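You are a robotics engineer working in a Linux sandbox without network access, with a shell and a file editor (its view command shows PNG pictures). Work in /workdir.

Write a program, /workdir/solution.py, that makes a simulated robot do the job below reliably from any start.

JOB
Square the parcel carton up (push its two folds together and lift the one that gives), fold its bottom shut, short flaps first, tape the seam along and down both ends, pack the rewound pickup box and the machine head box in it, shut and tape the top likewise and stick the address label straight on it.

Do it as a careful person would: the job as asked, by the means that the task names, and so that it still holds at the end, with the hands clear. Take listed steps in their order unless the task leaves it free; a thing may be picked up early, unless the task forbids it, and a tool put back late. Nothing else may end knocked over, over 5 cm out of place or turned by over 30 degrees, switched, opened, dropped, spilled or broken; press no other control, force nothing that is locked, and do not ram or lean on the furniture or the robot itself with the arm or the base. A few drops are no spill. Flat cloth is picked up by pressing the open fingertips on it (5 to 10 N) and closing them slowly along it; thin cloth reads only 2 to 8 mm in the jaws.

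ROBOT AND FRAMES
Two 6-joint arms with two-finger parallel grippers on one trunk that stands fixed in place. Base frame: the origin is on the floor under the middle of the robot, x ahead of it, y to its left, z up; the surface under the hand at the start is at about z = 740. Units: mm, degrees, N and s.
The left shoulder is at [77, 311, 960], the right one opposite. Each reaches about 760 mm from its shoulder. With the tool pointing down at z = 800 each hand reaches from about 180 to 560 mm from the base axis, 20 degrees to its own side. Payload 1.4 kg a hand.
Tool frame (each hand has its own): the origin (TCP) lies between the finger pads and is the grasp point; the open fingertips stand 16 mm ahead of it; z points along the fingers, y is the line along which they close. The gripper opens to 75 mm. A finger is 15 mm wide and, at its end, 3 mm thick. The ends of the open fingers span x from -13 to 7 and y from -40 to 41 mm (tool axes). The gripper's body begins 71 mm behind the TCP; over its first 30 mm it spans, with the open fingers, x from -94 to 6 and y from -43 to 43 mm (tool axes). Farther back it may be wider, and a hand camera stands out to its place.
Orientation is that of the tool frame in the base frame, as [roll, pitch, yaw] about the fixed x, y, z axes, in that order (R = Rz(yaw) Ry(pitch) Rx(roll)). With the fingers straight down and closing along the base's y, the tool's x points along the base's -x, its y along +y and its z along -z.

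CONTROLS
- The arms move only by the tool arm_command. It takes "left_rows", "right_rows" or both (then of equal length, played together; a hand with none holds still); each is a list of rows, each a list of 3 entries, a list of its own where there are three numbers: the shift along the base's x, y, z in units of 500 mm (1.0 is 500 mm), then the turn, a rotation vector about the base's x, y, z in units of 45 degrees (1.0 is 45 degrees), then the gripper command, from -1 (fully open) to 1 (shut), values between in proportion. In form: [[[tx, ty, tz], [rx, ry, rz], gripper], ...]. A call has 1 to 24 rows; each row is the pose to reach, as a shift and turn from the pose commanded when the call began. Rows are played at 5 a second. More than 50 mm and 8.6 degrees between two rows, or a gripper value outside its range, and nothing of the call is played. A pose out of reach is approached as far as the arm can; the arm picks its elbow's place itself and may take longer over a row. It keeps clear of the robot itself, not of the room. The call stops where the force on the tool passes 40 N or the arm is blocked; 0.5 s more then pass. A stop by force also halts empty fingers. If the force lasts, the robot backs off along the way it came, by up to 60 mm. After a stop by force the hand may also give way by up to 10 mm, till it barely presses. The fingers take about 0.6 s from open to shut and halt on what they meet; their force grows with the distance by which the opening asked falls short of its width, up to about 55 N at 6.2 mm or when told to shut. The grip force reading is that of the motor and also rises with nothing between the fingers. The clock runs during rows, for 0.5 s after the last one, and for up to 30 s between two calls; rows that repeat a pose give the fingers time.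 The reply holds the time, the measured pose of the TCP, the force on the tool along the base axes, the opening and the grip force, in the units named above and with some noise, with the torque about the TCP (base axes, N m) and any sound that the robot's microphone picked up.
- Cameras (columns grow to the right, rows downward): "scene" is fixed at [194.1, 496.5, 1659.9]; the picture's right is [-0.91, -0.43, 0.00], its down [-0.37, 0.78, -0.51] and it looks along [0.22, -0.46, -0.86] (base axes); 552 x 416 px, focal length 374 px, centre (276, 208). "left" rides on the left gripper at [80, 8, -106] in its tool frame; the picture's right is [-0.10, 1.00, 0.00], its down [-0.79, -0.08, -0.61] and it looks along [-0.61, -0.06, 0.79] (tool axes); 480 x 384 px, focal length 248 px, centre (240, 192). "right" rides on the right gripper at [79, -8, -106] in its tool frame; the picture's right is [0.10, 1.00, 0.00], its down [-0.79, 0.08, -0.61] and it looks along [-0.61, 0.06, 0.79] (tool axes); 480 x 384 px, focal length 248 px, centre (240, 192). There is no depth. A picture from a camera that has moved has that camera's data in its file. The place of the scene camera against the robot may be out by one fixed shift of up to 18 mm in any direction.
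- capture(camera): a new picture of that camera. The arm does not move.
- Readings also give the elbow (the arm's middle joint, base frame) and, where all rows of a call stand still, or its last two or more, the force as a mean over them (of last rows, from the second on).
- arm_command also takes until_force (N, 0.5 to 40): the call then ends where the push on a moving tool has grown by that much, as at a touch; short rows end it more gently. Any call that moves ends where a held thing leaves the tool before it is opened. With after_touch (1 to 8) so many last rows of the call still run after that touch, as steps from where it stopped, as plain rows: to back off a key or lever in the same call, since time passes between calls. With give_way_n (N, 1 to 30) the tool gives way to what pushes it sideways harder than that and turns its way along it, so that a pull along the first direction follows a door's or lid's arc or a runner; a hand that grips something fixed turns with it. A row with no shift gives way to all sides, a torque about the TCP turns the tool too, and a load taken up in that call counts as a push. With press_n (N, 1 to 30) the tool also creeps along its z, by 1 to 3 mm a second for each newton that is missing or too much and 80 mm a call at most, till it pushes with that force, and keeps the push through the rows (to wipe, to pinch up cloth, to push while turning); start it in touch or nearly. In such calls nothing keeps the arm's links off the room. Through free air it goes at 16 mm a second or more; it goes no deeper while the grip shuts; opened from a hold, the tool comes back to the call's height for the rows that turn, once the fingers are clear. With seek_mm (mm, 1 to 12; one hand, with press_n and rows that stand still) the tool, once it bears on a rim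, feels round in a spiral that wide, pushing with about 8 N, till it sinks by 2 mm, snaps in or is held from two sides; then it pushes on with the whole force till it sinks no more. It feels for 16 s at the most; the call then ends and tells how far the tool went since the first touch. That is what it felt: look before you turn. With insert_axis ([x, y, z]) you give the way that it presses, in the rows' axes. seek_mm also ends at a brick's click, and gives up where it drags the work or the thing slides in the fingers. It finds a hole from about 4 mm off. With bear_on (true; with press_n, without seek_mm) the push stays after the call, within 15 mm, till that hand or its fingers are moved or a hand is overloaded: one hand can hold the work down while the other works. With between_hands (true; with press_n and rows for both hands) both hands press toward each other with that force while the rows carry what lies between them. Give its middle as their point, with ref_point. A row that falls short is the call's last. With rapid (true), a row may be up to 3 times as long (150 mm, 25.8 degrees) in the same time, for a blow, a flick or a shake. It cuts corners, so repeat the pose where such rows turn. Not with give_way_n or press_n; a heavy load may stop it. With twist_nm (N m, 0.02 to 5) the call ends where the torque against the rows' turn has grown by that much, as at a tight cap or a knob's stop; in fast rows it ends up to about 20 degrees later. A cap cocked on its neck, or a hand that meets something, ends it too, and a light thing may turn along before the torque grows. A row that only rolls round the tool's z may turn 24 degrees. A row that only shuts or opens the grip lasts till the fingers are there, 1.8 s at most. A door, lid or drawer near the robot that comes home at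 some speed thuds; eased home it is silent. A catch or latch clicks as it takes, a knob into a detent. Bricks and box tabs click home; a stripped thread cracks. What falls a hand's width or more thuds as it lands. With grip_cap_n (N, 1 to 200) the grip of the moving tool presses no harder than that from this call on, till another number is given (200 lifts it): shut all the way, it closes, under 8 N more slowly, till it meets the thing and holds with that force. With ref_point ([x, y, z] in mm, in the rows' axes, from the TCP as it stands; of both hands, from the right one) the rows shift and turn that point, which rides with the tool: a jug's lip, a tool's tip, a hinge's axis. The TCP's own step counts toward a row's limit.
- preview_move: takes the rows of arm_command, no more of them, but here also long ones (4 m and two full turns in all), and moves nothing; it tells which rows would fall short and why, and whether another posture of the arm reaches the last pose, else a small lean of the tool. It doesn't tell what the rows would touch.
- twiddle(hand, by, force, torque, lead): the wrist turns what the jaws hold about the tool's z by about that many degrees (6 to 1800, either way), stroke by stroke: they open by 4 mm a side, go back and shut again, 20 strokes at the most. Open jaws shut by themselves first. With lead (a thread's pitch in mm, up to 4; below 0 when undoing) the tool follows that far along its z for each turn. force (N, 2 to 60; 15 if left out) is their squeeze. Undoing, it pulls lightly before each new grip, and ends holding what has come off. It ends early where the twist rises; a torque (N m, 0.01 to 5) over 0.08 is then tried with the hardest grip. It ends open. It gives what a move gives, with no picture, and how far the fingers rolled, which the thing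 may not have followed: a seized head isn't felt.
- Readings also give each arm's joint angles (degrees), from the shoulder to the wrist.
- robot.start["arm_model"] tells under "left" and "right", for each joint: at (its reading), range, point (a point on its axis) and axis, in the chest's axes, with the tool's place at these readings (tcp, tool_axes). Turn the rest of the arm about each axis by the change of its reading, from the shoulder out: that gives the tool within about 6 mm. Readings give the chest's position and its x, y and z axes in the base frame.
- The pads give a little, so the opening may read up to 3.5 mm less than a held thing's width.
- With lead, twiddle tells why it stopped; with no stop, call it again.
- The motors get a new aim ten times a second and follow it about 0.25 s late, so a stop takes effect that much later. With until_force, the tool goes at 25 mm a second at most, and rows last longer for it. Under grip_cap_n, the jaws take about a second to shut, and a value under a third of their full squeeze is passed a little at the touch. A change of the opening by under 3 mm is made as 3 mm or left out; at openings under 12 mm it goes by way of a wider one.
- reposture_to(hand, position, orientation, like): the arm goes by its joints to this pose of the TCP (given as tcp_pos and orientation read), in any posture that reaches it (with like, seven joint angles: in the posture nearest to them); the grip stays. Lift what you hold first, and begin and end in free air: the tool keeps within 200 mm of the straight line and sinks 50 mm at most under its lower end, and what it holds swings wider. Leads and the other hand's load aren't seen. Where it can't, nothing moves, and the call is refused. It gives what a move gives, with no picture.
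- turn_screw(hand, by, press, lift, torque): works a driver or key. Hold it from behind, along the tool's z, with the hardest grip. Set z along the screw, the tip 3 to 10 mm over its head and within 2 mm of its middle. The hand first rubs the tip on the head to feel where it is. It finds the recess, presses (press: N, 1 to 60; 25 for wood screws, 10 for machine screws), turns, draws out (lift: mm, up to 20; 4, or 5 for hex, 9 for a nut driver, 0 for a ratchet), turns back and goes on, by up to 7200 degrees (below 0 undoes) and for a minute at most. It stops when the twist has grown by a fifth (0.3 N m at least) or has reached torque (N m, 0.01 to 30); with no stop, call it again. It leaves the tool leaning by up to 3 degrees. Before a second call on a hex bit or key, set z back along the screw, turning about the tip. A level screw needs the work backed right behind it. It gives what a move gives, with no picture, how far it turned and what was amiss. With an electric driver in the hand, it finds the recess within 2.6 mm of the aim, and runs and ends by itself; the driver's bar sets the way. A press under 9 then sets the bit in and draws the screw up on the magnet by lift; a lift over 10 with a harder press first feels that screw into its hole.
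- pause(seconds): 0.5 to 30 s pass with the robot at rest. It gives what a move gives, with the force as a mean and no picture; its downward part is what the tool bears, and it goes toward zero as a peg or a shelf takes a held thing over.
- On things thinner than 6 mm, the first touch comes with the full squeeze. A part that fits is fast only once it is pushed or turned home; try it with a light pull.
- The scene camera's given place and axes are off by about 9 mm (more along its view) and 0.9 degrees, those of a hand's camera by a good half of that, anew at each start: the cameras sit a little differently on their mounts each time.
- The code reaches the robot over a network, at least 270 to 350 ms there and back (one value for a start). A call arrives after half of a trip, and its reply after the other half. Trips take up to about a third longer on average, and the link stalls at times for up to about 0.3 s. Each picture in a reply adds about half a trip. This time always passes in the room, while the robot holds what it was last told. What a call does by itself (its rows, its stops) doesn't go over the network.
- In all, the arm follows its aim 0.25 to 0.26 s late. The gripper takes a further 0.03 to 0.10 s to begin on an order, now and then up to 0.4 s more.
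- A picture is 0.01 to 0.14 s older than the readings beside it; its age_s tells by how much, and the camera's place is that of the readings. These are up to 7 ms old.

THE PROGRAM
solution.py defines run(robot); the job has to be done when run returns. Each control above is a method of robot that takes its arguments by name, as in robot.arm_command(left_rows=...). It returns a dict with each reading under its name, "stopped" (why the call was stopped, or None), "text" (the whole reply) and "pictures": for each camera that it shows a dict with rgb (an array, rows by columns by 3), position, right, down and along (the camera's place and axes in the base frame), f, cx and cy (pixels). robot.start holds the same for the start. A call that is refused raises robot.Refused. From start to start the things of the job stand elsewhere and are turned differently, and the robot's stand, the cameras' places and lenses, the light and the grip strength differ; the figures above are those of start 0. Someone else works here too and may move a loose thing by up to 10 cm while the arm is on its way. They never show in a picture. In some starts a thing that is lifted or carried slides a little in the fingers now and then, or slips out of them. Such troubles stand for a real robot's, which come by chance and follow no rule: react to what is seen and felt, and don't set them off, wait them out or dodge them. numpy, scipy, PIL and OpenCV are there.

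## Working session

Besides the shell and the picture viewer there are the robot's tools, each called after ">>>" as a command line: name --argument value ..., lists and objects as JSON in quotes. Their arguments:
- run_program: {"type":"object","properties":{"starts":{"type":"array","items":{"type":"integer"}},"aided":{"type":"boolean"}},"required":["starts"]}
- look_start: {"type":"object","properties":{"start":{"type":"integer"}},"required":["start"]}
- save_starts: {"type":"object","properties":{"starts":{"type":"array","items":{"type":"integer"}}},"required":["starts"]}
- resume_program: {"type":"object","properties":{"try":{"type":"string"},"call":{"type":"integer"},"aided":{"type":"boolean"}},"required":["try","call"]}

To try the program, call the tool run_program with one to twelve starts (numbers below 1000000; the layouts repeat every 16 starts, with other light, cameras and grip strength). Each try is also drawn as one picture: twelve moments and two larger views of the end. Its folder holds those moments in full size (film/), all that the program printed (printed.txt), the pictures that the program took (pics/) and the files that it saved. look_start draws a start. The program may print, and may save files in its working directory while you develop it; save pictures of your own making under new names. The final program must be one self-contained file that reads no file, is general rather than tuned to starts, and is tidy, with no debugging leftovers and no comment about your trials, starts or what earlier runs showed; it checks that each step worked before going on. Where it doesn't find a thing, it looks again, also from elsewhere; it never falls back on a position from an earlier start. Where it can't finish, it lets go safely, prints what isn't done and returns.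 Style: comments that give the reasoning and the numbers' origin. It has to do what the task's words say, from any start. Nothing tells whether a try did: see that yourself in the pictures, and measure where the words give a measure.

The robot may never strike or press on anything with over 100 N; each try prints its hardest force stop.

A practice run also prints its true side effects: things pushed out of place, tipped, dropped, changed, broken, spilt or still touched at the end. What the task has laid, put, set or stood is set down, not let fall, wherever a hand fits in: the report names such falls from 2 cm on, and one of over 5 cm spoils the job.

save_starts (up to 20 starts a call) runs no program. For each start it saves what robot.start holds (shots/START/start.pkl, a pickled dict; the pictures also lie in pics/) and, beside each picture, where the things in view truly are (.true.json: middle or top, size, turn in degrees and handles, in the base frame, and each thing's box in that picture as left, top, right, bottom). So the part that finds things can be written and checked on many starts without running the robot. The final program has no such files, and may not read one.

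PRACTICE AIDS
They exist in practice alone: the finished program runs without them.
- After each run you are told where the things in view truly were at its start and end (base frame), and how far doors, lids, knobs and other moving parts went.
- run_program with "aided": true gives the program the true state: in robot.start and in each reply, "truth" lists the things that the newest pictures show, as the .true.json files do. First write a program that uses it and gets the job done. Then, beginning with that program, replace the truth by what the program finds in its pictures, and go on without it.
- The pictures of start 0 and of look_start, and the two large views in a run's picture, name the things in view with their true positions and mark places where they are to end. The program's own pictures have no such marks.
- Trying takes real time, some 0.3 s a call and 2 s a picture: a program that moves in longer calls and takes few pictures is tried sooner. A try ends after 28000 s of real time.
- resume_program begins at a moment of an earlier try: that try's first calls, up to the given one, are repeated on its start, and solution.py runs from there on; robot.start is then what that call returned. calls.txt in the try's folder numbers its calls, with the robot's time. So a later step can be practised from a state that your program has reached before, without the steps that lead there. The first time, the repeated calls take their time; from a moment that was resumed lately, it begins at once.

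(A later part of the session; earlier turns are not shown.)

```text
truly, at the end (base frame, mm): parcel carton middle [411.0, -265.0, 866.0], turned -10.0 degrees; rewound pickup box middle [594.0, 130.0, 772.0], turned 28.0 degrees; parcel carton inside top [424.0, -190.0, 911.0], turned -10.0 degrees; machine head box middle [635.0, 50.0, 769.0], turned 28.0 degrees; address label middle [752.0, 162.0, 827.0], turned -62.0 degrees; parcel carton back bottom flap middle [443.0, -116.0, 955.0], turned to 1.9 degrees (shut 90.0, open 0.0); parcel carton back wall middle [443.0, -115.0, 866.0], turned to 92.3 degrees (shut 90.0, open 0.0); parcel carton front bottom flap middle [411.0, -264.0, 955.0], turned to 1.3 degrees (shut 90.0, open 0.0); parcel carton left bottom flap middle [351.0, -178.0, 929.0], turned to 64.9 degrees (shut 90.0, open 0.0); parcel carton right bottom flap middle [523.0, -206.0, 948.0], turned to 23.1 degrees (shut 90.0, open 0.0); parcel carton back top flap middle [443.0, -115.0, 778.0], turned to 0.9 degrees (shut 90.0, open 0.0); parcel carton left wall middle [317.0, -171.0, 866.0], turned to 87.7 degrees (shut 90.0, open 0.0); parcel carton right wall middle [537.0, -209.0, 866.0], turned to 87.7 degrees (shut 90.0, open 0.0); parcel carton left top flap middle [317.0, -171.0, 782.0], turned to 0.3 degrees (shut 90.0, open 0.0); parcel carton front top flap middle [411.0, -264.0, 778.0], turned to 1.3 degrees (shut 90.0, open 0.0); parcel carton right top flap middle [537.0, -209.0, 782.0], turned to -0.4 degrees (shut 90.0, open 0.0)
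truly, parts that move: parcel carton front bottom flap turns from 90 (shut) to 0 (open) degrees: 0 at the start, -2.3 to 1.4 on the way, 1.3 at the end; parcel carton back bottom flap turns from 90 (shut) to 0 (open) degrees: 0 at the start, -13.9 to 19.1 on the way, 1.9 at the end; parcel carton left bottom flap turns from 90 (shut) to 0 (open) degrees: 0 at the start, 0 to 121.3 on the way, 64.9 at the end; parcel carton right bottom flap turns from 90 (shut) to 0 (open) degrees: -0 at the start, -0 to 50.9 on the way, 23.1 at the end; parcel carton back wall turns from 90 (shut) to 0 (open) degrees: 178 at the start, 45 to 178 on the way, 92.3 at the end; parcel carton left wall turns from 90 (shut) to 0 (open) degrees: 2 at the start, 2 to 135 on the way, 87.7 at the end; parcel carton right wall turns from 90 (shut) to 0 (open) degrees: 2 at the start, 2 to 135 on the way, 87.7 at the end; parcel carton left top flap turns from 90 (shut) to 0 (open) degrees: 0 at the start, 0 to 0.4 on the way, 0.3 at the end
failed in shut1

start 9: the program ran to its end; ended at 373 s after 214 calls; force stops 0; side effects: parcel left bottom is still touched; picture: runs/079_start9/film.png
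truly, at the start (base frame, mm): parcel carton middle [551.0, -177.0, 742.0], turned -94.0 degrees; rewound pickup box middle [479.0, 205.0, 772.0], turned -15.0 degrees; parcel carton inside top [506.0, -174.0, 818.0], turned -94.0 degrees; machine head box middle [455.0, 118.0, 769.0], turned -15.0 degrees; address label middle [617.0, 121.0, 827.0], turned -105.0 degrees; parcel carton left bottom flap middle [468.0, -136.0, 748.0], turned to 0.0 degrees (shut 90.0, open 0.0); parcel carton front bottom flap middle [462.0, -171.0, 742.0], turned to 0.0 degrees (shut 90.0, open 0.0); parcel carton back bottom flap middle [452.0, -320.0, 751.0], turned to 0.0 degrees (shut 90.0, open 0.0); parcel carton left wall middle [553.0, -141.0, 748.0], turned to 2.0 degrees (shut 90.0, open 0.0); parcel carton back wall middle [541.0, -326.0, 751.0], turned to 178.0 degrees (shut 90.0, open 0.0); parcel carton left top flap middle [638.0, -147.0, 748.0], turned to 0.0 degrees (shut 90.0, open 0.0); parcel carton front top flap middle [639.0, -182.0, 742.0], turned to 0.0 degrees (shut 90.0, open 0.0)
truly, at the end (base frame, mm): parcel carton middle [475.0, -122.0, 866.0], turned -15.0 degrees; rewound pickup box middle [479.0, 205.0, 772.0], turned -15.0 degrees; parcel carton inside top [494.0, -51.0, 916.0], turned -15.0 degrees; machine head box middle [455.0, 118.0, 769.0], turned -15.0 degrees; address label middle [617.0, 121.0, 827.0], turned -105.0 degrees; parcel carton left bottom flap middle [415.0, -27.0, 895.0], turned to 126.5 degrees (shut 90.0, open 0.0); parcel carton left wall middle [385.0, -19.0, 871.0], turned to 91.4 degrees (shut 90.0, open 0.0); parcel carton front bottom flap middle [474.0, -125.0, 955.0], turned to 4.1 degrees (shut 90.0, open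 0.0); parcel carton back bottom flap middle [506.0, 8.0, 961.0], turned to 21.3 degrees (shut 90.0, open 0.0); parcel carton back wall middle [511.0, 27.0, 876.0], turned to 88.6 degrees (shut 90.0, open 0.0); parcel carton left top flap middle [387.0, -13.0, 786.0], turned to 0.1 degrees (shut 90.0, open 0.0); parcel carton right bottom flap middle [564.0, -72.0, 925.0], turned to 78.7 degrees (shut 90.0, open 0.0); parcel carton front top flap middle [478.0, -113.0, 778.0], turned to 5.3 degrees (shut 90.0, open 0.0); parcel carton back top flap middle [513.0, 32.0, 787.0], turned to 0.8 degrees (shut 90.0, open 0.0); parcel carton right wall middle [601.0, -77.0, 872.0], turned to 91.4 degrees (shut 90.0, open 0.0); parcel carton right top flap middle [603.0, -72.0, 787.0], turned to -0.1 degrees (shut 90.0, open 0.0)
truly, parts that move: parcel carton left bottom flap turns from 90 (shut) to 0 (open) degrees: 0 at the start, 0 to 126.5 on the way, 126.5 at the end; parcel carton front bottom flap turns from 90 (shut) to 0 (open) degrees: 0 at the start, -2.5 to 15.4 on the way, 4.1 at the end; parcel carton back bottom flap turns from 90 (shut) to 0 (open) degrees: 0 at the start, -17.3 to 49.6 on the way, 21.3 at the end; parcel carton left wall turns from 90 (shut) to 0 (open) degrees: 2 at the start, 2 to 135 on the way, 91.4 at the end; parcel carton back wall turns from 90 (shut) to 0 (open) degrees: 178 at the start, 45 to 178 on the way, 88.6 at the end; parcel carton left top flap turns from 90 (shut) to 0 (open) degrees: 0 at the start, 0 to 0.1 on the way, 0.1 at the end; parcel carton front top flap turns from 90 (shut) to 0 (open) degrees: 0 at the start, -5.7 to 5.5 on the way, 5.3 at the end; parcel carton back top flap turns from 90 (shut) to 0 (open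) degrees: 0 at the start, -5.7 to 6.3 on the way, 0.8 at the end
failed in shut1

start 10: the program ran to its end; ended at 404 s after 211 calls; force stops 0; side effects: parcel left bottom is still touched; parcel front bottom is still touched; parcel back bottom is still touched; picture: runs/079_start10/film.png
truly, at the start (base frame, mm): rewound pickup box middle [610.0, 256.0, 772.0], turned -147.0 degrees; parcel carton inside top [360.0, -75.0, 818.0], turned -86.0 degrees; machine head box middle [561.0, 332.0, 769.0], turned -147.0 degrees; address label middle [456.0, 210.0, 827.0], turned 123.0 degrees; parcel carton left bottom flap middle [317.0, -43.0, 748.0], turned to 0.0 degrees (shut 90.0, open 0.0); parcel carton front bottom flap middle [316.0, -78.0, 742.0], turned to 0.0 degrees (shut 90.0, open 0.0); parcel carton back bottom flap middle [327.0, -228.0, 751.0], turned to 0.0 degrees (shut 90.0, open 0.0); parcel carton left wall middle [402.0, -36.0, 748.0], turned to 2.0 degrees (shut 90.0, open 0.0); parcel carton right bottom flap middle [334.0, -262.0, 744.0], turned to -0.0 degrees (shut 90.0, open 0.0); parcel carton back wall middle [416.0, -221.0, 751.0], turned to 178.0 degrees (shut 90.0, open 0.0); parcel carton right wall middle [419.0, -256.0, 744.0], turned to 2.0 degrees (shut 90.0, open 0.0); parcel carton left top flap middle [486.0, -30.0, 748.0], turned to 0.0 degrees (shut 90.0, open 0.0); parcel carton front top flap middle [493.0, -65.0, 742.0], turned to 0.0 degrees (shut 90.0, open 0.0); parcel carton back top flap middle [504.0, -214.0, 751.0], turned to 0.0 degrees (shut 90.0, open 0.0); parcel carton right top flap middle [503.0, -249.0, 744.0], turned to -0.0 degrees (shut 90.0, open 0.0); label feeder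 middle [434.0, 195.0, 789.0], turned 123.0 degrees
truly, at the end (base frame, mm): parcel carton middle [342.0, -154.0, 867.0], turned -43.0 degrees; rewound pickup box middle [610.0, 256.0, 772.0], turned -147.0 degrees; parcel carton inside top [395.0, -98.0, 911.0], turned -43.0 degrees; address label middle [456.0, 210.0, 827.0], turned 123.0 degrees; parcel carton left bottom flap middle [342.0, -51.0, 908.0], turned to 97.3 degrees (shut 90.0, open 0.0); parcel carton front bottom flap middle [338.0, -158.0, 955.0], turned to -8.3 degrees (shut 90.0, open 0.0); parcel carton left wall middle [316.0, -24.0, 866.0], turned to 87.4 degrees (shut 90.0, open 0.0); parcel carton back bottom flap middle [426.0, -74.0, 923.0], turned to 81.2 degrees (shut 90.0, open 0.0); parcel carton right bottom flap middle [452.0, -150.0, 914.0], turned to 89.5 degrees (shut 90.0, open 0.0); parcel carton left top flap middle [316.0, -24.0, 781.0], turned to 0.0 degrees (shut 90.0, open 0.0); parcel carton back wall middle [452.0, -47.0, 867.0], turned to 92.6 degrees (shut 90.0, open 0.0); parcel carton front top flap middle [342.0, -155.0, 778.0], turned to -1.3 degrees (shut 90.0, open 0.0); parcel carton right wall middle [479.0, -177.0, 867.0], turned to 87.4 degrees (shut 90.0, open 0.0); parcel carton right top flap middle [479.0, -178.0, 782.0], turned to 0.1 degrees (shut 90.0, open 0.0); label feeder middle [434.0, 196.0, 789.0], turned 123.0 degrees; red tape gun middle [366.0, -531.0, 769.0], turned 18.0 degrees
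truly, parts that move: parcel carton left bottom flap turns from 90 (shut) to 0 (open) degrees: 0 at the start, 0 to 123.2 on the way, 97.3 at the end; parcel carton front bottom flap turns from 90 (shut) to 0 (open) degrees: 0 at the start, -8.5 to 12 on the way, -8.3 at the end; parcel carton back bottom flap turns from 90 (shut) to 0 (open) degrees: 0 at the start, -34.1 to 81.4 on the way, 81.2 at the end; parcel carton left wall turns from 90 (shut) to 0 (open) degrees: 2 at the start, 2 to 135 on the way, 87.4 at the end; parcel carton right bottom flap turns from 90 (shut) to 0 (open) degrees: -0 at the start, -0 to 120.8 on the way, 89.5 at the end; parcel carton back wall turns from 90 (shut) to 0 (open) degrees: 178 at the start, 45 to 178 on the way, 92.6 at the end; parcel carton right wall turns from 90 (shut) to 0 (open) degrees: 2 at the start, 2 to 135 on the way, 87.4 at the end; parcel carton left top flap turns from 90 (shut) to 0 (open) degrees: 0 at the start, 0 to 0 on the way, 0 at the end
failed in shut1

start 12: the program ran to its end; ended at 156 s after 88 calls; force stops 0; side effects: none; picture: runs/079_start12/film.png
truly, at the start (base frame, mm): rewound pickup box middle [421.0, -23.0, 772.0], turned 131.0 degrees; parcel carton inside top [343.0, -240.0, 818.0], turned -90.0 degrees; machine head box middle [490.0, 36.0, 769.0], turned 131.0 degrees; address label middle [354.0, 124.0, 827.0], turned 41.0 degrees; parcel carton left bottom flap middle [303.0, -205.0, 748.0], turned to 0.0 degrees (shut 90.0, open 0.0); parcel carton front bottom flap middle [299.0, -240.0, 742.0], turned to 0.0 degrees (shut 90.0, open 0.0); parcel carton left wall middle [388.0, -205.0, 748.0], turned to 2.0 degrees (shut 90.0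, open 0.0); parcel carton back bottom flap middle [299.0, -390.0, 751.0], turned to 0.0 degrees (shut 90.0, open 0.0); parcel carton back wall middle [388.0, -390.0, 751.0], turned to 178.0 degrees (shut 90.0, open 0.0); parcel carton left top flap middle [473.0, -205.0, 748.0], turned to 0.0 degrees (shut 90.0, open 0.0); parcel carton front top flap middle [477.0, -240.0, 742.0], turned to 0.0 degrees (shut 90.0, open 0.0); parcel carton back top flap middle [477.0, -390.0, 751.0], turned to 0.0 degrees (shut 90.0, open 0.0); label feeder middle [337.0, 143.0, 789.0], turned 41.0 degrees; olive work board middle [398.0, 73.0, 746.0], turned 41.0 degrees; carton leaflet middle [728.0, -310.0, 873.0], turned -90.0 degrees; red tape gun middle [428.0, -630.0, 769.0], turned 0.0 degrees
truly, at the end (base frame, mm): parcel carton middle [389.0, -224.0, 742.0], turned -88.0 degrees; rewound pickup box middle [427.0, -29.0, 772.0], turned 130.0 degrees; parcel carton inside top [344.0, -226.0, 818.0], turned -88.0 degrees; machine head box middle [490.0, 36.0, 769.0], turned 131.0 degrees; address label middle [354.0, 124.0, 827.0], turned 41.0 degrees; parcel carton left wall middle [388.0, -189.0, 748.0], turned to 2.0 degrees (shut 90.0, open 0.0); parcel carton right wall middle [394.0, -410.0, 744.0], turned to 2.0 degrees (shut 90.0, open 0.0); parcel carton left bottom flap middle [303.0, -192.0, 748.0], turned to 0.0 degrees (shut 90.0, open 0.0); parcel carton right top flap middle [479.0, -407.0, 744.0], turned to -0.0 degrees (shut 90.0, open 0.0); parcel carton back wall middle [393.0, -374.0, 751.0], turned to 178.0 degrees (shut 90.0, open 0.0); parcel carton right bottom flap middle [309.0, -412.0, 744.0], turned to 0.0 degrees (shut 90.0, open 0.0); parcel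 carton front bottom flap middle [300.0, -227.0, 742.0], turned to 0.0 degrees (shut 90.0, open 0.0); parcel carton left top flap middle [472.0, -187.0, 748.0], turned to 0.0 degrees (shut 90.0, open 0.0); parcel carton back top flap middle [481.0, -372.0, 751.0], turned to 0.0 degrees (shut 90.0, open 0.0); parcel carton back bottom flap middle [304.0, -377.0, 751.0], turned to 0.0 degrees (shut 90.0, open 0.0); parcel carton front top flap middle [477.0, -222.0, 742.0], turned to 0.0 degrees (shut 90.0, open 0.0)
truly, parts that move: parcel carton left bottom flap turns from 90 (shut) to 0 (open) degrees: 0 at the start, 0 to 0 on the way, 0 at the end; parcel carton front bottom flap turns from 90 (shut) to 0 (open) degrees: 0 at the start, 0 to 0 on the way, 0 at the end; parcel carton left wall turns from 90 (shut) to 0 (open) degrees: 2 at the start, 2 to 2.1 on the way, 2 at the end; parcel carton back bottom flap turns from 90 (shut) to 0 (open) degrees: 0 at the start, 0 to 0 on the way, 0 at the end; parcel carton back wall turns from 90 (shut) to 0 (open) degrees: 178 at the start, 177.9 to 178 on the way, 178 at the end; parcel carton left top flap turns from 90 (shut) to 0 (open) degrees: 0 at the start, 0 to 0 on the way, 0 at the end; parcel carton front top flap turns from 90 (shut) to 0 (open) degrees: 0 at the start, 0 to 0 on the way, 0 at the end; parcel carton back top flap turns from 90 (shut) to 0 (open) degrees: 0 at the start, 0 to 0 on the way, 0 at the end
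failed in square

start 13: the program ran to its end; ended at 26 s after 17 calls; force stops 0; side effects: none; picture: runs/079_start13/film.png
truly, at the start (base frame, mm): parcel carton middle [493.0, -21.0, 742.0], turned -90.0 degrees; rewound pickup box middle [606.0, 382.0, 772.0], turned -90.0 degrees; parcel carton inside top [448.0, -21.0, 818.0], turned -90.0 degrees; machine head box middle [516.0, 382.0, 769.0], turned -90.0 degrees; address label middle [561.0, 227.0, 827.0], turned 180.0 degrees; parcel carton front bottom flap middle [404.0, -21.0, 742.0], turned to 0.0 degrees (shut 90.0, open 0.0); parcel carton left bottom flap middle [408.0, 15.0, 748.0], turned to 0.0 degrees (shut 90.0, open 0.0); parcel carton back bottom flap middle [404.0, -170.0, 751.0], turned to 0.0 degrees (shut 90.0, open 0.0); parcel carton left wall middle [493.0, 14.0, 748.0], turned to 2.0 degrees (shut 90.0, open 0.0); parcel carton back wall middle [493.0, -171.0, 751.0], turned to 178.0 degrees (shut 90.0, open 0.0); parcel carton left top flap middle [578.0, 14.0, 748.0], turned to 0.0 degrees (shut 90.0, open 0.0); parcel carton front top flap middle [582.0, -21.0, 742.0], turned to 0.0 degrees (shut 90.0, open 0.0); parcel carton back top flap middle [582.0, -171.0, 751.0], turned to 0.0 degrees (shut 90.0, open 0.0); label feeder middle [561.0, 201.0, 789.0], turned 180.0 degrees
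truly, at the end (base frame, mm): rewound pickup box middle [606.0, 382.0, 772.0], turned -90.0 degrees; parcel carton inside top [448.0, -21.0, 818.0], turned -90.0 degrees; machine head box middle [516.0, 382.0, 769.0], turned -90.0 degrees; address label middle [561.0, 227.0, 827.0], turned 180.0 degrees; red tape gun middle [549.0, -483.0, 769.0], turned -7.0 degrees; polishing cloth middle [596.0, -680.0, 758.0], its own corners [[530.0, -616.0, 741.0], [502.0, -696.0, 763.0], [652.0, -676.0, 741.0], [621.0, -574.0, 741.0]], 25% lying open; parcel carton right wall middle [493.0, -206.0, 744.0], turned to 2.0 degrees (shut 90.0, open 0.0); parcel carton right top flap middle [578.0, -206.0, 744.0], turned to -0.0 degrees (shut 90.0, open 0.0); parcel carton back wall middle [493.0, -171.0, 751.0], turned to 178.0 degrees (shut 90.0, open 0.0); parcel carton back top flap middle [582.0, -171.0, 751.0], turned to 0.0 degrees (shut 90.0, open 0.0); parcel carton back bottom flap middle [404.0, -170.0, 751.0], turned to 0.0 degrees (shut 90.0, open 0.0)
truly, parts that move: parcel carton front bottom flap turns from 90 (shut) to 0 (open) degrees: 0 at the start, 0 to 0 on the way, 0 at the end; parcel carton left bottom flap turns from 90 (shut) to 0 (open) degrees: 0 at the start, 0 to 0 on the way, 0 at the end; parcel carton back bottom flap turns from 90 (shut) to 0 (open) degrees: 0 at the start, 0 to 0 on the way, 0 at the end; parcel carton left wall turns from 90 (shut) to 0 (open) degrees: 2 at the start, 2 to 2 on the way, 2 at the end; parcel carton back wall turns from 90 (shut) to 0 (open) degrees: 178 at the start, 178 to 178 on the way, 178 at the end; parcel carton left top flap turns from 90 (shut) to 0 (open) degrees: 0 at the start, 0 to 0 on the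 way, 0 at the end; parcel carton front top flap turns from 90 (shut) to 0 (open) degrees: 0 at the start, 0 to 0 on the way, 0 at the end; parcel carton back top flap turns from 90 (shut) to 0 (open) degrees: 0 at the start, 0 to 0 on the way, 0 at the end
failed in turn gun

start 14: the program ran to its end; ended at 175 s after 90 calls; force stops 0; side effects: none; picture: runs/079_start14/film.png
truly, at the start (base frame, mm): rewound pickup box middle [482.0, 269.0, 772.0], turned -91.0 degrees; parcel carton inside top [366.0, -146.0, 818.0], turned -106.0 degrees; machine head box middle [393.0, 271.0, 769.0], turned -91.0 degrees; address label middle [435.0, 115.0, 827.0], turned 179.0 degrees; parcel carton left bottom flap middle [337.0, -101.0, 748.0], turned to 0.0 degrees (shut 90.0, open 0.0); parcel carton front bottom flap middle [323.0, -134.0, 742.0], turned to 0.0 degrees (shut 90.0, open 0.0); parcel carton left wall middle [418.0, -125.0, 748.0], turned to 2.0 degrees (shut 90.0, open 0.0); parcel carton back bottom flap middle [282.0, -278.0, 751.0], turned to 0.0 degrees (shut 90.0, open 0.0); parcel carton back wall middle [367.0, -302.0, 751.0], turned to 178.0 degrees (shut 90.0, open 0.0); parcel carton left top flap middle [500.0, -148.0, 748.0], turned to 0.0 degrees (shut 90.0, open 0.0); parcel carton front top flap middle [494.0, -183.0, 742.0], turned to 0.0 degrees (shut 90.0, open 0.0); label feeder middle [434.0, 89.0, 789.0], turned 179.0 degrees; parcel carton back top flap middle [452.0, -327.0, 751.0], turned to 0.0 degrees (shut 90.0, open 0.0); olive work board middle [436.0, 182.0, 746.0], turned 179.0 degrees
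truly, at the end (base frame, mm): parcel carton middle [429.0, -118.0, 742.0], turned -109.0 degrees; rewound pickup box middle [482.0, 269.0, 772.0], turned -91.0 degrees; parcel carton inside top [386.0, -104.0, 818.0], turned -109.0 degrees; machine head box middle [392.0, 271.0, 769.0], turned -91.0 degrees; address label middle [434.0, 115.0, 827.0], turned 179.0 degrees; parcel carton back wall middle [381.0, -260.0, 751.0], turned to 178.0 degrees (shut 90.0, open 0.0); parcel carton back bottom flap middle [297.0, -232.0, 751.0], turned to 0.0 degrees (shut 90.0, open 0.0); parcel carton front bottom flap middle [344.0, -90.0, 742.0], turned to -0.0 degrees (shut 90.0, open 0.0); parcel carton left wall middle [440.0, -85.0, 748.0], turned to 2.0 degrees (shut 90.0, open 0.0); parcel carton left bottom flap middle [359.0, -58.0, 748.0], turned to 0.0 degrees (shut 90.0, open 0.0); parcel carton back top flap middle [465.0, -288.0, 751.0], turned to 0.0 degrees (shut 90.0, open 0.0); parcel carton front top flap middle [513.0, -146.0, 742.0], turned to 0.0 degrees (shut 90.0, open 0.0); parcel carton left top flap middle [520.0, -112.0, 748.0], turned to 0.0 degrees (shut 90.0, open 0.0); label feeder middle [434.0, 89.0, 789.0], turned 179.0 degrees; olive work board middle [436.0, 182.0, 746.0], turned 179.0 degrees; red tape gun middle [441.0, -578.0, 769.0], turned 31.0 degrees
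truly, parts that move: parcel carton left bottom flap turns from 90 (shut) to 0 (open) degrees: 0 at the start, 0 to 0 on the way, 0 at the end; parcel carton front bottom flap turns from 90 (shut) to 0 (open) degrees: 0 at the start, 0 to 0 on the way, -0 at the end; parcel carton left wall turns from 90 (shut) to 0 (open) degrees: 2 at the start, 2 to 2 on the way, 2 at the end; parcel carton back bottom flap turns from 90 (shut) to 0 (open) degrees: 0 at the start, 0 to 0 on the way, 0 at the end; parcel carton back wall turns from 90 (shut) to 0 (open) degrees: 178 at the start, 178 to 178 on the way, 178 at the end; parcel carton left top flap turns from 90 (shut) to 0 (open) degrees: 0 at the start, 0 to 0 on the way, 0 at the end; parcel carton front top flap turns from 90 (shut) to 0 (open) degrees: 0 at the start, 0 to 0 on the way, 0 at the end; parcel carton back top flap turns from 90 (shut) to 0 (open) degrees: 0 at the start, 0 to 0 on the way, 0 at the end
failed in square

start 15: the program ran to its end; ended at 90 s after 56 calls; force stops 1, the hardest at 40 N; side effects: parcel back is still touched; parcel left is still touched; picture: runs/079_start15/film.png
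truly, at the start (base frame, mm): parcel carton middle [468.0, -90.0, 742.0], turned -68.0 degrees; rewound pickup box middle [516.0, 191.0, 772.0], turned 80.0 degrees; parcel carton inside top [427.0, -107.0, 818.0], turned -68.0 degrees; machine head box middle [604.0, 175.0, 769.0], turned 80.0 degrees; address label middle [588.0, 335.0, 827.0], turned -10.0 degrees; parcel carton left bottom flap middle [376.0, -89.0, 748.0], turned to 0.0 degrees (shut 90.0, open 0.0); parcel carton front bottom flap middle [386.0, -123.0, 742.0], turned to 0.0 degrees (shut 90.0, open 0.0); parcel carton left wall middle [455.0, -57.0, 748.0], turned to 2.0 degrees (shut 90.0, open 0.0); parcel carton back bottom flap middle [442.0, -262.0, 751.0], turned to 0.0 degrees (shut 90.0, open 0.0); parcel carton left top flap middle [533.0, -25.0, 748.0], turned to 0.0 degrees (shut 90.0, open 0.0); parcel carton front top flap middle [550.0, -57.0, 742.0], turned to 0.0 degrees (shut 90.0, open 0.0); parcel carton back wall middle [524.0, -229.0, 751.0], turned to 178.0 degrees (shut 90.0, open 0.0); label feeder middle [593.0, 361.0, 789.0], turned -10.0 degrees; parcel carton back top flap middle [606.0, -195.0, 751.0], turned to 0.0 degrees (shut 90.0, open 0.0)
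truly, at the end (base frame, mm): parcel carton middle [483.0, -101.0, 744.0], turned -74.0 degrees; rewound pickup box middle [516.0, 191.0, 772.0], turned 80.0 degrees; machine head box middle [604.0, 175.0, 769.0], turned 80.0 degrees; address label middle [588.0, 335.0, 827.0], turned -10.0 degrees; parcel carton left wall middle [455.0, -1.0, 822.0], turned to 84.6 degrees (shut 90.0, open 0.0); parcel carton left bottom flap middle [373.0, -25.0, 823.0], turned to 0.0 degrees (shut 90.0, open 0.0); parcel carton right wall middle [517.0, -216.0, 819.0], turned to 84.6 degrees (shut 90.0, open 0.0); parcel carton back wall middle [489.0, -116.0, 897.0], turned to 95.4 degrees (shut 90.0, open 0.0); parcel carton right bottom flap middle [436.0, -240.0, 820.0], turned to -0.0 degrees (shut 90.0, open 0.0); parcel carton back bottom flap middle [404.0, -140.0, 898.0], turned to 0.0 degrees (shut 90.0, open 0.0); parcel carton front bottom flap middle [398.0, -126.0, 745.0], turned to 0.1 degrees (shut 90.0, open 0.0); parcel carton left top flap middle [537.0, 23.0, 821.0], turned to 0.0 degrees (shut 90.0, open 0.0); parcel carton right top flap middle [599.0, -192.0, 818.0], turned to -0.0 degrees (shut 90.0, open 0.0); parcel carton back top flap middle [575.0, -91.0, 896.0], turned to 0.0 degrees (shut 90.0, open 0.0); parcel carton front top flap middle [568.0, -76.0, 743.0], turned to 0.3 degrees (shut 90.0, open 0.0); olive work board middle [576.0, 270.0, 746.0], turned -10.0 degrees
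truly, parts that move: parcel carton left bottom flap turns from 90 (shut) to 0 (open) degrees: 0 at the start, 0 to 0 on the way, 0 at the end; parcel carton front bottom flap turns from 90 (shut) to 0 (open) degrees: 0 at the start, 0 to 0.1 on the way, 0.1 at the end; parcel carton left wall turns from 90 (shut) to 0 (open) degrees: 2 at the start, 2 to 86.1 on the way, 84.6 at the end; parcel carton back bottom flap turns from 90 (shut) to 0 (open) degrees: 0 at the start, 0 to 0 on the way, 0 at the end; parcel carton left top flap turns from 90 (shut) to 0 (open) degrees: 0 at the start, 0 to 0 on the way, 0 at the end; parcel carton front top flap turns from 90 (shut) to 0 (open) degrees: 0 at the start, 0 to 0.3 on the way, 0.3 at the end; parcel carton back wall turns from 90 (shut) to 0 (open) degrees: 178 at the start, 93.9 to 178 on the way, 95.4 at the end; parcel carton back top flap turns from 90 (shut) to 0 (open) degrees: 0 at the start, 0 to 0 on the way, 0 at the end
failed in square
```

```bash
cd /workdir; for d in runs/079*; do echo "## $d $(grep '^==' $d/log.txt | tail -1) | $(grep -E 'found' $d/log.txt | head -2 | sed -e 's/.*shear//' | cut -c1-22 | tr '\n' ' ') $(tail -2 $d/log.txt | tr '\n' ' ' | cut -c1-110)"; done
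```

```text
## runs/079_start0 == shut1 call 182 t322 real 573 |  87.8 lW=88 in[384 -15  83.7 bB=4 lW=84 in[36  job.Trouble: flaps  
## runs/079_start1 == find1 call 63 t98 real 155 |  27.400000000000006 lW  job.Trouble: flat  
## runs/079_start10 == shut1 call 171 t312 real 572 |  85.3 lW=85 in[364 -11  87.6 lW=88 in[351 -12  job.Trouble: flaps  
## runs/079_start12 == square call 64 t115 real 154 |  job.Trouble: stopped in row 3 (left hand): the arm was blocked (hand on something outside); the commanded pose
## runs/079_start13 == turn gun call 5 t9 real 12 |  job.Trouble: stopped in row 4 (right hand): the held thing left the tool; the commanded pose is now the measur
## runs/079_start14 == square call 63 t117 real 161 |  job.Trouble: stopped in row 5 (left hand): the arm was blocked (hand on the other arm); the commanded pose is 
## runs/079_start15 == square call 22 t31 real 52 |  job.Trouble: stopped in row 2 (left hand): the force on the tool passed its limit at 40 N (the readings are fr
## runs/079_start2 == square call 31 t49 real 74 |  job.Trouble: stopped in row 3 (right hand): the force on the tool passed its limit at 42 N (the readings are f
## runs/079_start4 == square call 22 t32 real 56 |  job.Trouble: stopped in row 3 (left hand): the arm was blocked (hand on something outside); the commanded pose
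## runs/079_start6 == shut1 call 224 t392 real 646 |  85.2 lW=85 in[343 -67  85.6 bB=3 lW=86 in[36  job.Trouble: flaps  
## runs/079_start8 == shut1 call 199 t369 real 642 |  86.9 lW=87 in[405 -21  87.0 bB=7 lW=87 in[45  job.Trouble: flaps  
## runs/079_start9 == shut1 call 178 t295 real 528 |  86.5 lW=86 in[408 -17  85.0 bB=4 lW=85 in[45  job.Trouble: flaps  
```

```bash
cd /workdir; for k in 1 2 4 15; do echo "## $k"; sed -n '/== square/,/== stand1/p' runs/079_start$k/log.txt | grep -E '^#|plan.*push|!' | sed -e 's/ t[0-9]* / /' -e 's/closing/c/' | awk 'NR<=3 || /lift|c 21|c 4 |opened|upright|away|overbent|!/' | cut -c1-150; done
```

```text
## 1
   plan left pushing (12, 0, -90, 15) 5
   plan right pushing (20, -6, 90, 0) 23
#32 c 745 740 l:e[-3 10 7]F[0 -3 -8]o0 r:e[-0 -3 2]F[0 1 -5]o18 |  in[356 -224 818] y-83 t0
#42 c 4 366 4.1 l:e[-0 -1 2]F[0 -4 -4]o0 r:e[1 -0 1]F[-0 4 -1]o19 |  in[354 -194 820] y-83 t1
#46 c 21 354 -0.4 l:e[-1 2 4]F[2 -17 -4]o0 r:e[-3 -2 -0]F[-1 18 -0]o20 |  in[353 -193 818] y-83 t0
#47 c lift 1 l:e[-0 2 4]F[2 -17 -4]o0 r:e[-4 -2 1]F[-1 18 0]o20 | lW=10 in[352 -193 818] y-84 t0
#48 c lift 6 l:e[-0 2 4]F[2 -17 -4]o0 r:e[-6 1 10]F[-1 19 -3]o20 | lW=22 in[352 -193 818] y-84 t0
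#49 c lift 20 l:e[-0 2 4]F[2 -17 -4]o0 r:e[-7 14 27]F[-1 18 -10]o19 | lW=40 in[352 -194 819] y-84 t0
#51 opened l:e[3 14 -6]F[-0 -6 -0]o0 r:e[-6 0 -1]F[1 3 0]o32 | lW=74 in[356 -213 820] y-85 t1
#53 upright l:e[4 38 -4]F[3 -17 -9]o0 r:e[-5 -4 -4]F[0 4 -7]o32 | lW=81 in[356 -213 820] y-85 t1
#56 left away l:e[2 -2 -0]F[-0 1 1]o0 | lW=27 in[325 -185 825] y-75 t3
#58 overbent r:e[-5 3 -17]F[0 -0 -0]o32 | lW=27 in[325 -185 825] y-75 t3
#60 overbent r:e[-5 -1 -18]F[0 -0 1]o32 | lW=27 in[325 -185 825] y-75 t3
#62 overbent r:e[-8 -4 -18]F[-0 0 -1]o32 | lW=27 in[325 -185 825] y-75 t3
## 2
   plan left pushing (16, -18, -90, -30) 2
   plan right pushing (36, 12, 90, 15) 23
#41 c 742 739 l:e[-4 11 4]F[0 -2 -6]o0 r:e[-0 -3 1]F[0 1 -5]o17 |  in[382 -178 818] y-130 t0
#50 c 4 371 0.4 l:e[-1 -0 1]F[-3 -3 -4]o0 r:e[1 -3 -1]F[3 4 0]o18 |  in[394 -155 820] y-128 t0
#54 c 21 358 1.8 l:e[1 3 2]F[-10 -13 -4]o0 r:e[16 -12 0]F[11 18 -1]o19 |  in[405 -163 819] y-119 t0
#55 c lift 1 l:e[1 3 2]F[-10 -13 -4]o0 r:e[20 -14 1]F[11 18 0]o19 | lW=10 in[407 -165 819] y-118 t0
#56 c lift 6 l:e[1 3 2]F[-10 -13 -4]o0 r:e[21 -12 7]F[11 19 -3]o19 | lW=21 in[406 -165 819] y-118 t0
#57 c lift 33 l:e[1 4 2]F[-10 -13 -4]o0 r:e[35 19 48]F[9 17 -11]o18 | lW=54 in[406 -166 819] y-118 t0
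#59 opened l:e[-4 10 -6]F[-2 -4 0]o0 r:e[4 2 2]F[1 1 -0]o32 | lW=79 in[379 -189 821] y-117 t1
#61 upright l:e[2 14 -10]F[-2 -6 0]o0 r:e[5 -2 -2]F[1 2 -7]o32 | lW=93 in[364 -218 820] y-114 t1
#64 left away l:e[-0 -2 -3]F[-0 1 1]o0 | lW=92 in[364 -218 818] y-114 t0
#66 overbent r:e[-5 -13 -11]F[3 5 -6]o32 | lB=3 lW=62 in[420 -130 818] y-118 t0
#68 overbent r:e[-17 -19 22]F[9 16 -25]o32 | lB=7 lW=74 in[420 -130 818] y-117 t0
  #69 ! stopped in row 3 (right hand): the force on the tool passed its limit at 42 N (the readings are from after the stop); the commanded pose is no
## 4
   plan left pushing (8, 0, -90, 0) 22
   plan right pushing (12, -6, 90, 0) 22
#33 c 742 740 l:e[-5 8 4]F[0 -1 -6]o0 r:e[-1 -2 2]F[-0 1 -5]o18 |  in[414 -105 818] y-78 t0
#44 c 4 349 0.1 l:e[-0 -1 2]F[1 -4 -4]o0 r:e[-2 -1 -2]F[-1 4 1]o18 |  in[407 -66 819] y-78 t0
  #48 ! stopped in row 3 (left hand): the arm was blocked (hand on something outside); the commanded pose is now the measured one stops so far: 1 stop
## 15
   plan left pushing (24, 0, -90, -15) 27
   plan right pushing (8, -12, 90, -30) 26
#32 c 742 741 l:e[-10 12 4]F[1 -5 -10]o0 r:e[-1 -2 3]F[0 0 -5]o18 |  in[427 -107 818] y-68 t0
#43 c 4 363 4.8 l:e[0 0 2]F[2 -4 -5]o0 r:e[2 0 2]F[-1 4 -1]o18 |  in[428 -69 820] y-71 t1
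#47 c 21 351 -0.0 l:e[0 2 3]F[7 -18 -5]o0 r:e[1 -2 0]F[-6 16 -0]o20 |  in[427 -70 819] y-71 t0
#48 c lift 1 l:e[0 2 3]F[7 -18 -5]o0 r:e[1 -2 1]F[-6 16 0]o20 | lW=10 in[426 -70 819] y-71 t0
#49 c lift 6 l:e[0 2 3]F[7 -18 -5]o0 r:e[-0 1 10]F[-6 16 -3]o20 | lW=22 in[426 -70 819] y-71 t0
#50 c lift 14 l:e[0 2 3]F[7 -18 -5]o0 r:e[-2 7 18]F[-5 16 -6]o19 | lW=34 in[427 -70 819] y-71 t0
#52 opened l:e[-2 10 -4]F[1 -6 -1]o0 r:e[1 0 1]F[-1 3 -0]o32 | lW=76 in[434 -95 821] y-73 t1
#54 upright l:e[-11 29 -8]F[5 -16 -9]o0 r:e[-1 -0 -3]F[-1 3 -7]o32 | lW=86 in[434 -95 821] y-73 t1
  #55 ! stopped in row 2 (left hand): the force on the tool passed its limit at 40 N (the readings are from after the stop); the commanded pose is now
```

```bash
cd /workdir; for k in 12 14; do echo "## $k"; sed -n '/== square/,/== stand1/p' runs/079_start$k/log.txt | grep -E '^#|plan.*push|!' | sed -e 's/ t[0-9]* / /' -e 's/closing/c/' | cut -c1-140; done; grep -v parking runs/079_start13/log.txt | head -8 | cut -c1-200
```

```text
## 12
   plan left pushing (20, -12, -90, -30) 19
   plan right pushing (28, -6, 90, 0) 21
#74 c 745 739 l:e[-7 16 7]F[1 -5 -11]o0 r:e[1 -2 1]F[-0 1 -4]o18 |  in[343 -240 818] y-90 t0
#76 c 426 -0.7 l:e[0 1 2]F[0 -1 -5]o0 r:e[-2 -0 -3]F[0 -0 1]o18 |  in[343 -240 818] y-90 t0
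#77 c 415 -0.5 l:e[0 1 2]F[0 -1 -5]o0 r:e[-3 -1 -3]F[0 -0 1]o18 |  in[343 -240 818] y-90 t0
#78 c 406 0.4 l:e[0 1 2]F[0 -1 -5]o0 r:e[-3 -1 -3]F[0 0 1]o18 |  in[343 -239 818] y-90 t0
#79 c 400 0.2 l:e[0 1 2]F[0 -1 -5]o0 r:e[-1 -3 -3]F[0 0 1]o18 |  in[343 -234 818] y-89 t0
#80 c 392 0.9 l:e[0 1 2]F[0 -1 -5]o0 r:e[-2 -3 -2]F[0 1 0]o18 |  in[343 -226 819] y-90 t0
#81 c 389 0.7 l:e[0 1 2]F[0 -1 -5]o0 r:e[-1 -8 -1]F[0 1 -0]o18 |  in[343 -224 819] y-90 t0
#82 c 4 375 2.8 l:e[-2 -11 3]F[0 -2 -3]o0 r:e[-2 -1 1]F[0 5 -1]o18 |  in[343 -223 819] y-90 t0
#83 c 8 355 1.9 l:e[-3 -15 4]F[0 -5 -2]o0 r:e[-2 -0 2]F[0 9 -1]o19 |  in[343 -223 819] y-90 t0
#84 c 13 350 0.7 l:e[-2 -1 4]F[1 -13 -6]o0 r:e[-2 -0 1]F[0 14 -0]o19 |  in[343 -224 818] y-90 t0
#85 c 17 347 0.9 l:e[-2 1 5]F[1 -18 -6]o0 r:e[1 -0 1]F[-0 17 -0]o19 |  in[344 -224 818] y-89 t0
  #86 ! stopped in row 3 (left hand): the arm was blocked (hand on something outside); the commanded pose is now the measured one stops so f
## 14
   plan left pushing (12, 0, -90, 0) -1
   plan right pushing (32, 0, 90, -30) 25
#73 c 752 743 l:e[6 5 14]F[-1 -2 -8]o0 r:e[1 -2 5]F[1 2 -7]o18 |  in[366 -146 818] y-106 t0
#75 c 413 -2.0 l:e[14 -7 17]F[-4 1 -6]o0 r:e[-2 1 -4]F[0 -1 2]o18 |  in[366 -146 818] y-106 t0
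#76 c 402 -0.2 l:e[14 -7 16]F[-4 1 -6]o0 r:e[-3 1 -4]F[1 -1 2]o18 |  in[366 -146 818] y-106 t0
#77 c 392 -0.8 l:e[14 -7 16]F[-4 1 -6]o0 r:e[-2 0 -4]F[0 -1 2]o18 |  in[366 -146 818] y-106 t0
#78 c 384 -1.3 l:e[14 -7 16]F[-4 1 -6]o0 r:e[-2 0 -5]F[0 -1 3]o18 |  in[367 -143 819] y-106 t0
#79 c 377 -0.9 l:e[14 -7 16]F[-4 1 -6]o0 r:e[-2 -1 -6]F[0 -1 3]o18 |  in[370 -136 819] y-106 t0
#80 c 369 -0.6 l:e[14 -7 16]F[-4 1 -6]o0 r:e[-3 -0 -6]F[0 -1 3]o18 |  in[373 -128 819] y-107 t0
#81 c 361 0.4 l:e[14 -7 16]F[-4 1 -6]o0 r:e[-3 -0 -6]F[0 -1 3]o18 |  in[377 -120 818] y-107 t0
#82 c 354 0.5 l:e[14 -7 16]F[-4 1 -6]o0 r:e[-3 -1 -5]F[0 -1 2]o18 |  in[380 -113 818] y-108 t0
#83 c 346 0.6 l:e[14 -7 16]F[-4 1 -6]o0 r:e[-3 -1 -5]F[0 -1 2]o18 |  in[384 -105 818] y-109 t0
#84 c 4 304 6.0 l:e[17 -31 33]F[-5 1 -8]o0 r:e[-0 15 1]F[-0 -2 3]o18 |  in[386 -104 818] y-109 t0
#85 c 8 222 10.1 l:e[-3 -46 31]F[-5 2 -5]o0 r:e[-1 28 9]F[0 -1 2]o18 |  in[386 -104 818] y-109 t0
#86 c 13 106 19.4 l:e[-27 -61 45]F[-5 2 -5]o0 r:e[1 43 18]F[-0 -2 3]o18 |  in[386 -104 818] y-109 t0
#87 c 17 36 27.4 l:e[-45 -41 54]F[-6 -1 -6]o0 r:e[7 49 26]F[-0 -2 3]o18 |  in[386 -104 818] y-109 t0
  #88 ! stopped in row 5 (left hand): the arm was blocked (hand on the other arm); the commanded pose is now the measured one stops so far: 
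== survey call 0 t0 real 0
== spot call 5 t9 real 12
== turn gun call 5 t9 real 12
   plan right turning (-20, -80, 40) 28
#15 t22 gun taken l:e[1 -1 0]F[0 0 -0]o75 r:e[-1 -0 -4]F[-0 0 1]o22 |  in[448 -21 818] y-90 t0
  #16 ! stopped in row 4 (right hand): the held thing left the tool; the commanded pose is now the measured one stopped in row 4 (right hand): the held thing left the tool; the commanded pose is now t
main
    try: step(); break
```

```bash
cd /workdir; for k in 0 8 9; do echo "## $k"; sed -n '/== stand1/,$p' runs/079_start$k/log.txt | grep -E '^#|^   found|plan.*(camm|flat|fold|corner|flar|stand|dragg)|!|confirm' | grep -v -E 'landing|pinched|hanging|folding up' | sed -e 's/ t[0-9]* / /' -e 's/   plan //' -e 's/l:e[^ ]* [^ ]* [^ ]* [^ ]* [^ ]*o75 //' -e 's/ [a-z]T=[-0-9]*//g' | cut -c1-135; done
```

```text
## 0
right stand (0, 0, -1, 20, 8) 22
#98 dragged r:e[4 -1 5]F[-0 0 -2]o3 | bB=8 lW=84 in[355 -145 913] y-59 t88
   found [368 -154 866] az 121 off [3 -4 0] shear 83.7 bB=4 lW=84 in[364 -147 911] y-59 t90
left flaring (75, -30, 1) 14
#116 flared l:e[10 10 5]F[-2 -4 -5]o3 r:e[2 0 0]F[-0 -0 0]o75 | bB=-18 lW=83 in[388 -131 921] y-57 t98
   found [375 -148 866] az 120 off [6 6 0] shear 82.8 bB=-5 lW=83 in[370 -140 911] y-60 t90
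right camming (-14, 0, 6, 0) 21
#133 folding 55 r:e[-3 0 5]F[0 1 -6]o0 | bB=-5 lB=51 lW=85 in[373 -143 911] y-61 t90
#137 folding 90 r:e[-3 -2 -1]F[0 1 -4]o0 | bB=-5 lB=91 lW=87 in[366 -143 913] y-64 t89
#139 folded left r:e[-1 -3 -3]F[-0 1 -3]o0 | bB=-5 lB=122 lW=87 in[368 -144 912] y-64 t89
   found [369 -144 866] az 114 off [-5 4 0] shear 87.4 bB=-5 lB=65 lW=87 in[368 -141 911] y-66 t90
right camming (-14, 0, 6, 0) 21
#153 folding 55 r:e[1 1 1]F[0 -0 -4]o0 | bB=-5 lB=65 lW=87 rB=54 in[365 -136 911] y-66 t90
#157 folding 90 r:e[-1 6 -1]F[0 -1 -3]o0 | bB=-5 lB=65 lW=88 rB=89 in[367 -137 911] y-66 t90
#159 folded right r:e[-2 5 -1]F[1 -2 -4]o0 | bB=-5 lB=66 lW=87 rB=119 in[367 -139 911] y-67 t90
   found [370 -146 866] az 113 off [1 -2 0] shear 87.4 bB=-5 lB=65 lW=87 rB=63 in[369 -143 911] y-67 t90
right dragging ('near', 0, -1) 6
#175 dragged r:e[-3 -1 -0]F[0 0 -0]o3 | bB=-5 lB=65 lW=87 rB=63 in[359 -148 912] y-59 t90
   found [362 -151 866] az 121 off [-3 -1 0] shear 87.1 bB=-5 lB=65 lW=87 rB=63 in[360 -148 911] y-59 t90
left corner (-75, 1) 24
#192 corner l:e[-2 1 -0]F[1 -2 -4]o3 r:e[-0 0 1]F[0 -0 -1]o75 | bB=-4 lB=65 lW=87 rB=63 in[367 -145 913] y-59 t92
right flattening (-12, 5, 8) 8
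#196 flattened r:e[0 -2 -1]F[-0 2 -3]o0 | bB=-6 lB=95 lW=88 rB=101 in[368 -145 911] y-59 t90
#200 latched l:e[3 2 0]F[-1 1 -3]o3 r:e[1 1 -3]F[-0 -1 1]o0 | bB=47 lB=84 lW=87 rB=91 in[367 -146 911] y-59 t90
right folding (0, 40, 60, 0) 36
#205 folded near r:e[-25 -14 -7]F[4 4 -10]o0 | bB=49 fB=12 lB=85 lW=88 rB=88 in[389 -130 911] y-54 t90
left folding (45, 50, -150, 0) 35
#215 folded far l:e[5 -2 5]F[-1 -0 -6]o0 r:e[-32 -17 -32]F[-0 0 -0]o0 | bB=90 lB=90 lW=87 rB=90 in[384 -126 911] y-34 t90
#221 shut l:e[6 -2 7]F[-0 -1 -8]o60 r:e[-1 0 -3]F[-1 -1 2]o0 | bB=90 lB=92 lW=87 rB=90 in[391 -119 911] y-33 t90
## 8
right stand (0, -15, -1, 20, 8) 22
   confirm carton moved [-17 7 0]
#100 dragged r:e[3 1 7]F[-0 -1 -1]o3 | bB=11 lW=87 in[447 -122 919] y-53 t89
   found [458 -129 866] az 129 off [9 -9 0] shear 87.0 bB=7 lW=87 in[455 -126 911] y-51 t90
left flaring (75, -45, 1) 8
#117 flared l:e[-3 5 -16]F[-1 1 0]o3 r:e[-1 -0 -1]F[0 0 0]o74 | lW=85 in[457 -118 933] y-49 t121
   found [418 -124 866] az 110 off [-39 5 0] shear 84.6 lW=85 in[416 -117 911] y-70 t90
right camming (-14, 0, 6, 0) 19
#139 folding 55 r:e[-5 -1 -1]F[1 0 -4]o0 | lB=53 lW=86 in[416 -117 911] y-70 t90
#143 folding 90 r:e[-4 -4 -1]F[0 1 -4]o0 | lB=89 lW=87 in[416 -117 911] y-70 t89
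#145 folded left r:e[-4 -4 -2]F[0 1 -4]o0 | lB=121 lW=87 in[416 -117 911] y-70 t89
   found [418 -119 866] az 107 off [-0 4 0] shear 87.4 lB=65 lW=87 in[417 -116 911] y-73 t90
right camming (-14, 0, 12, -10) 22
#164 folding 55 r:e[2 -2 7]F[1 -0 -6]o0 | lB=65 lW=87 rB=51 in[417 -116 911] y-73 t90
#168 folding 90 r:e[-9 -1 -9]F[0 -0 -1]o0 | lB=64 lW=88 rB=24 in[417 -116 911] y-73 t90
#170 folded right r:e[-11 -3 -9]F[1 -0 -2]o0 | lB=77 lW=88 rB=24 in[417 -116 911] y-73 t90
   found [417 -124 866] az 110 off [-1 -5 0] shear 87.6 lB=65 lW=88 rB=24 in[416 -121 911] y-70 t90
right dragging ('near', 0, 1) 2
#191 dragged r:e[-3 -2 0]F[1 0 -0]o2 | lB=64 lW=88 rB=24 in[449 -119 913] y-52 t90
   found [454 -125 866] az 128 off [5 -5 0] shear 87.6 lB=64 lW=88 rB=24 in[452 -122 911] y-52 t90
left corner (-75, 1) 25
#208 corner l:e[-1 1 -1]F[1 -2 -3]o3 r:e[2 -0 0]F[-0 -0 -0]o75 | lB=64 lW=87 rB=24 in[452 -122 911] y-52 t98
right flattening (-18, 5, 0) 7
#213 flattened r:e[1 -3 3]F[-0 3 -4]o0 | bB=-3 lB=97 lW=91 rB=23 in[452 -122 911] y-52 t96
#217 latched l:e[-2 -12 30]F[5 -0 -6]o13 r:e[1 -0 -4]F[-0 -1 1]o0 | lB=64 lW=88 rB=23 in[452 -122 911] y-52 t83
right folding (0, 50, 0, 0) 38
#222 folded near r:e[-15 -6 -16]F[0 0 -2]o0 | bB=3 lB=64 lW=91 rB=23 in[452 -122 911] y-52 t79
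left folding (45, 50, 30, 0) 24
#231 folded far l:e[-6 17 -26]F[-0 -1 -1]o0 r:e[-38 -18 -42]F[-0 0 0]o0 | lB=67 lW=87 rB=23 in[421 -174 926] y-35 t69
#236 shut l:e[-22 31 -51]F[-1 -1 1]o60 r:e[0 -1 -3]F[-1 0 1]o0 | lB=65 lW=88 rB=23 in[424 -189 911] y-10 t90
## 9
right stand (0, -15, -1, 20, 8) 21
#98 dragged r:e[5 2 6]F[-0 -0 -1]o2 | bB=8 lW=85 in[452 -118 913] y-50 t89
   found [459 -121 866] az 130 off [-6 -1 0] shear 85.0 bB=4 lW=85 in[455 -116 911] y-50 t90
left flaring (75, -45, 1) 9
#115 flared l:e[9 13 2]F[-1 -4 -4]o3 r:e[0 -1 -1]F[0 0 0]o74 | bB=-17 lW=85 in[473 -97 923] y-49 t99
   found [459 -118 866] az 128 off [-1 3 0] shear 84.5 bB=-5 lW=84 in[454 -112 911] y-52 t90
right camming (-14, 0, 18, -20) 23
#131 folding 55 l:e[2 -1 -1]F[-0 0 0]o74 r:e[-2 -2 7]F[1 2 -6]o0 | bB=-5 lB=52 lW=85 in[454 -112 911] y-52 t90
#135 folding 90 r:e[-0 -4 -1]F[0 1 -4]o0 | bB=-5 lB=91 lW=87 in[449 -115 911] y-62 t90
#137 folded left r:e[-1 -2 -3]F[-1 0 -4]o0 | bB=-5 lB=122 lW=87 in[447 -115 911] y-62 t90
   found [449 -114 866] az 118 off [-10 4 0] shear 87.4 bB=-5 lB=64 lW=87 in[447 -111 911] y-62 t90
right camming (-14, 0, 12, -10) 22
#150 folding 55 l:e[1 -1 -0]F[-0 0 0]o74 r:e[4 3 5]F[-0 -0 -5]o0 | bB=-5 lB=64 lW=87 rB=54 in[447 -109 911] y-62 t90
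#154 folding 90 r:e[-2 5 -0]F[0 -1 -4]o0 | bB=-5 lB=64 lW=87 rB=90 in[446 -114 911] y-61 t90
#156 folded right r:e[-2 4 -3]F[0 -1 -4]o0 | bB=-5 lB=72 lW=87 rB=121 in[446 -114 911] y-61 t90
   found [451 -122 866] az 119 off [2 -8 0] shear 87.4 bB=-5 lB=64 lW=87 rB=64 in[449 -119 911] y-61 t90
right dragging ('near', -15, 1) 3
#171 dragged l:e[1 -0 -1]F[-0 0 0]o74 r:e[-1 -2 1]F[0 0 -1]o2 | bB=-5 lB=64 lW=87 rB=64 in[460 -119 913] y-51 t91
   found [462 -123 866] az 129 off [-3 -3 0] shear 87.0 bB=-5 lB=64 lW=87 rB=64 in[459 -120 911] y-51 t90
left corner (-75, 1) 24
#187 corner l:e[-1 1 -1]F[1 -1 -3]o2 r:e[0 -1 -1]F[0 0 0]o75 | bB=-4 lB=64 lW=87 rB=64 in[461 -116 911] y-53 t90
right flattening (-18, 5, 0) 7
#191 flattened r:e[1 -2 -2]F[-1 1 -3]o0 | bB=-4 lB=94 lW=87 rB=101 in[462 -117 911] y-53 t90
#195 latched l:e[1 3 -3]F[1 -1 -3]o3 r:e[1 -0 -4]F[-0 -1 1]o0 | bB=47 lB=84 lW=87 rB=90 in[463 -119 911] y-52 t90
right folding (0, 50, 0, 0) 38
#200 folded near r:e[-26 -15 -7]F[5 3 -9]o0 | bB=50 fB=15 lB=86 lW=88 rB=88 in[485 -99 911] y-47 t90
left folding (45, 50, 30, 0) 24
#209 folded far l:e[-6 5 -11]F[1 -0 -4]o0 r:e[-21 -9 -28]F[-1 -0 -3]o0 | bB=23 fB=7 lB=104 lW=89 rB=84 in[516 -77 911] y-44 t90
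#214 shut l:e[4 16 -17]F[-2 -0 -4]o60 r:e[0 0 -4]F[-1 -0 2]o0 | bB=21 fB=4 lB=126 lW=91 rB=79 in[494 -51 916] y-15 t86
```

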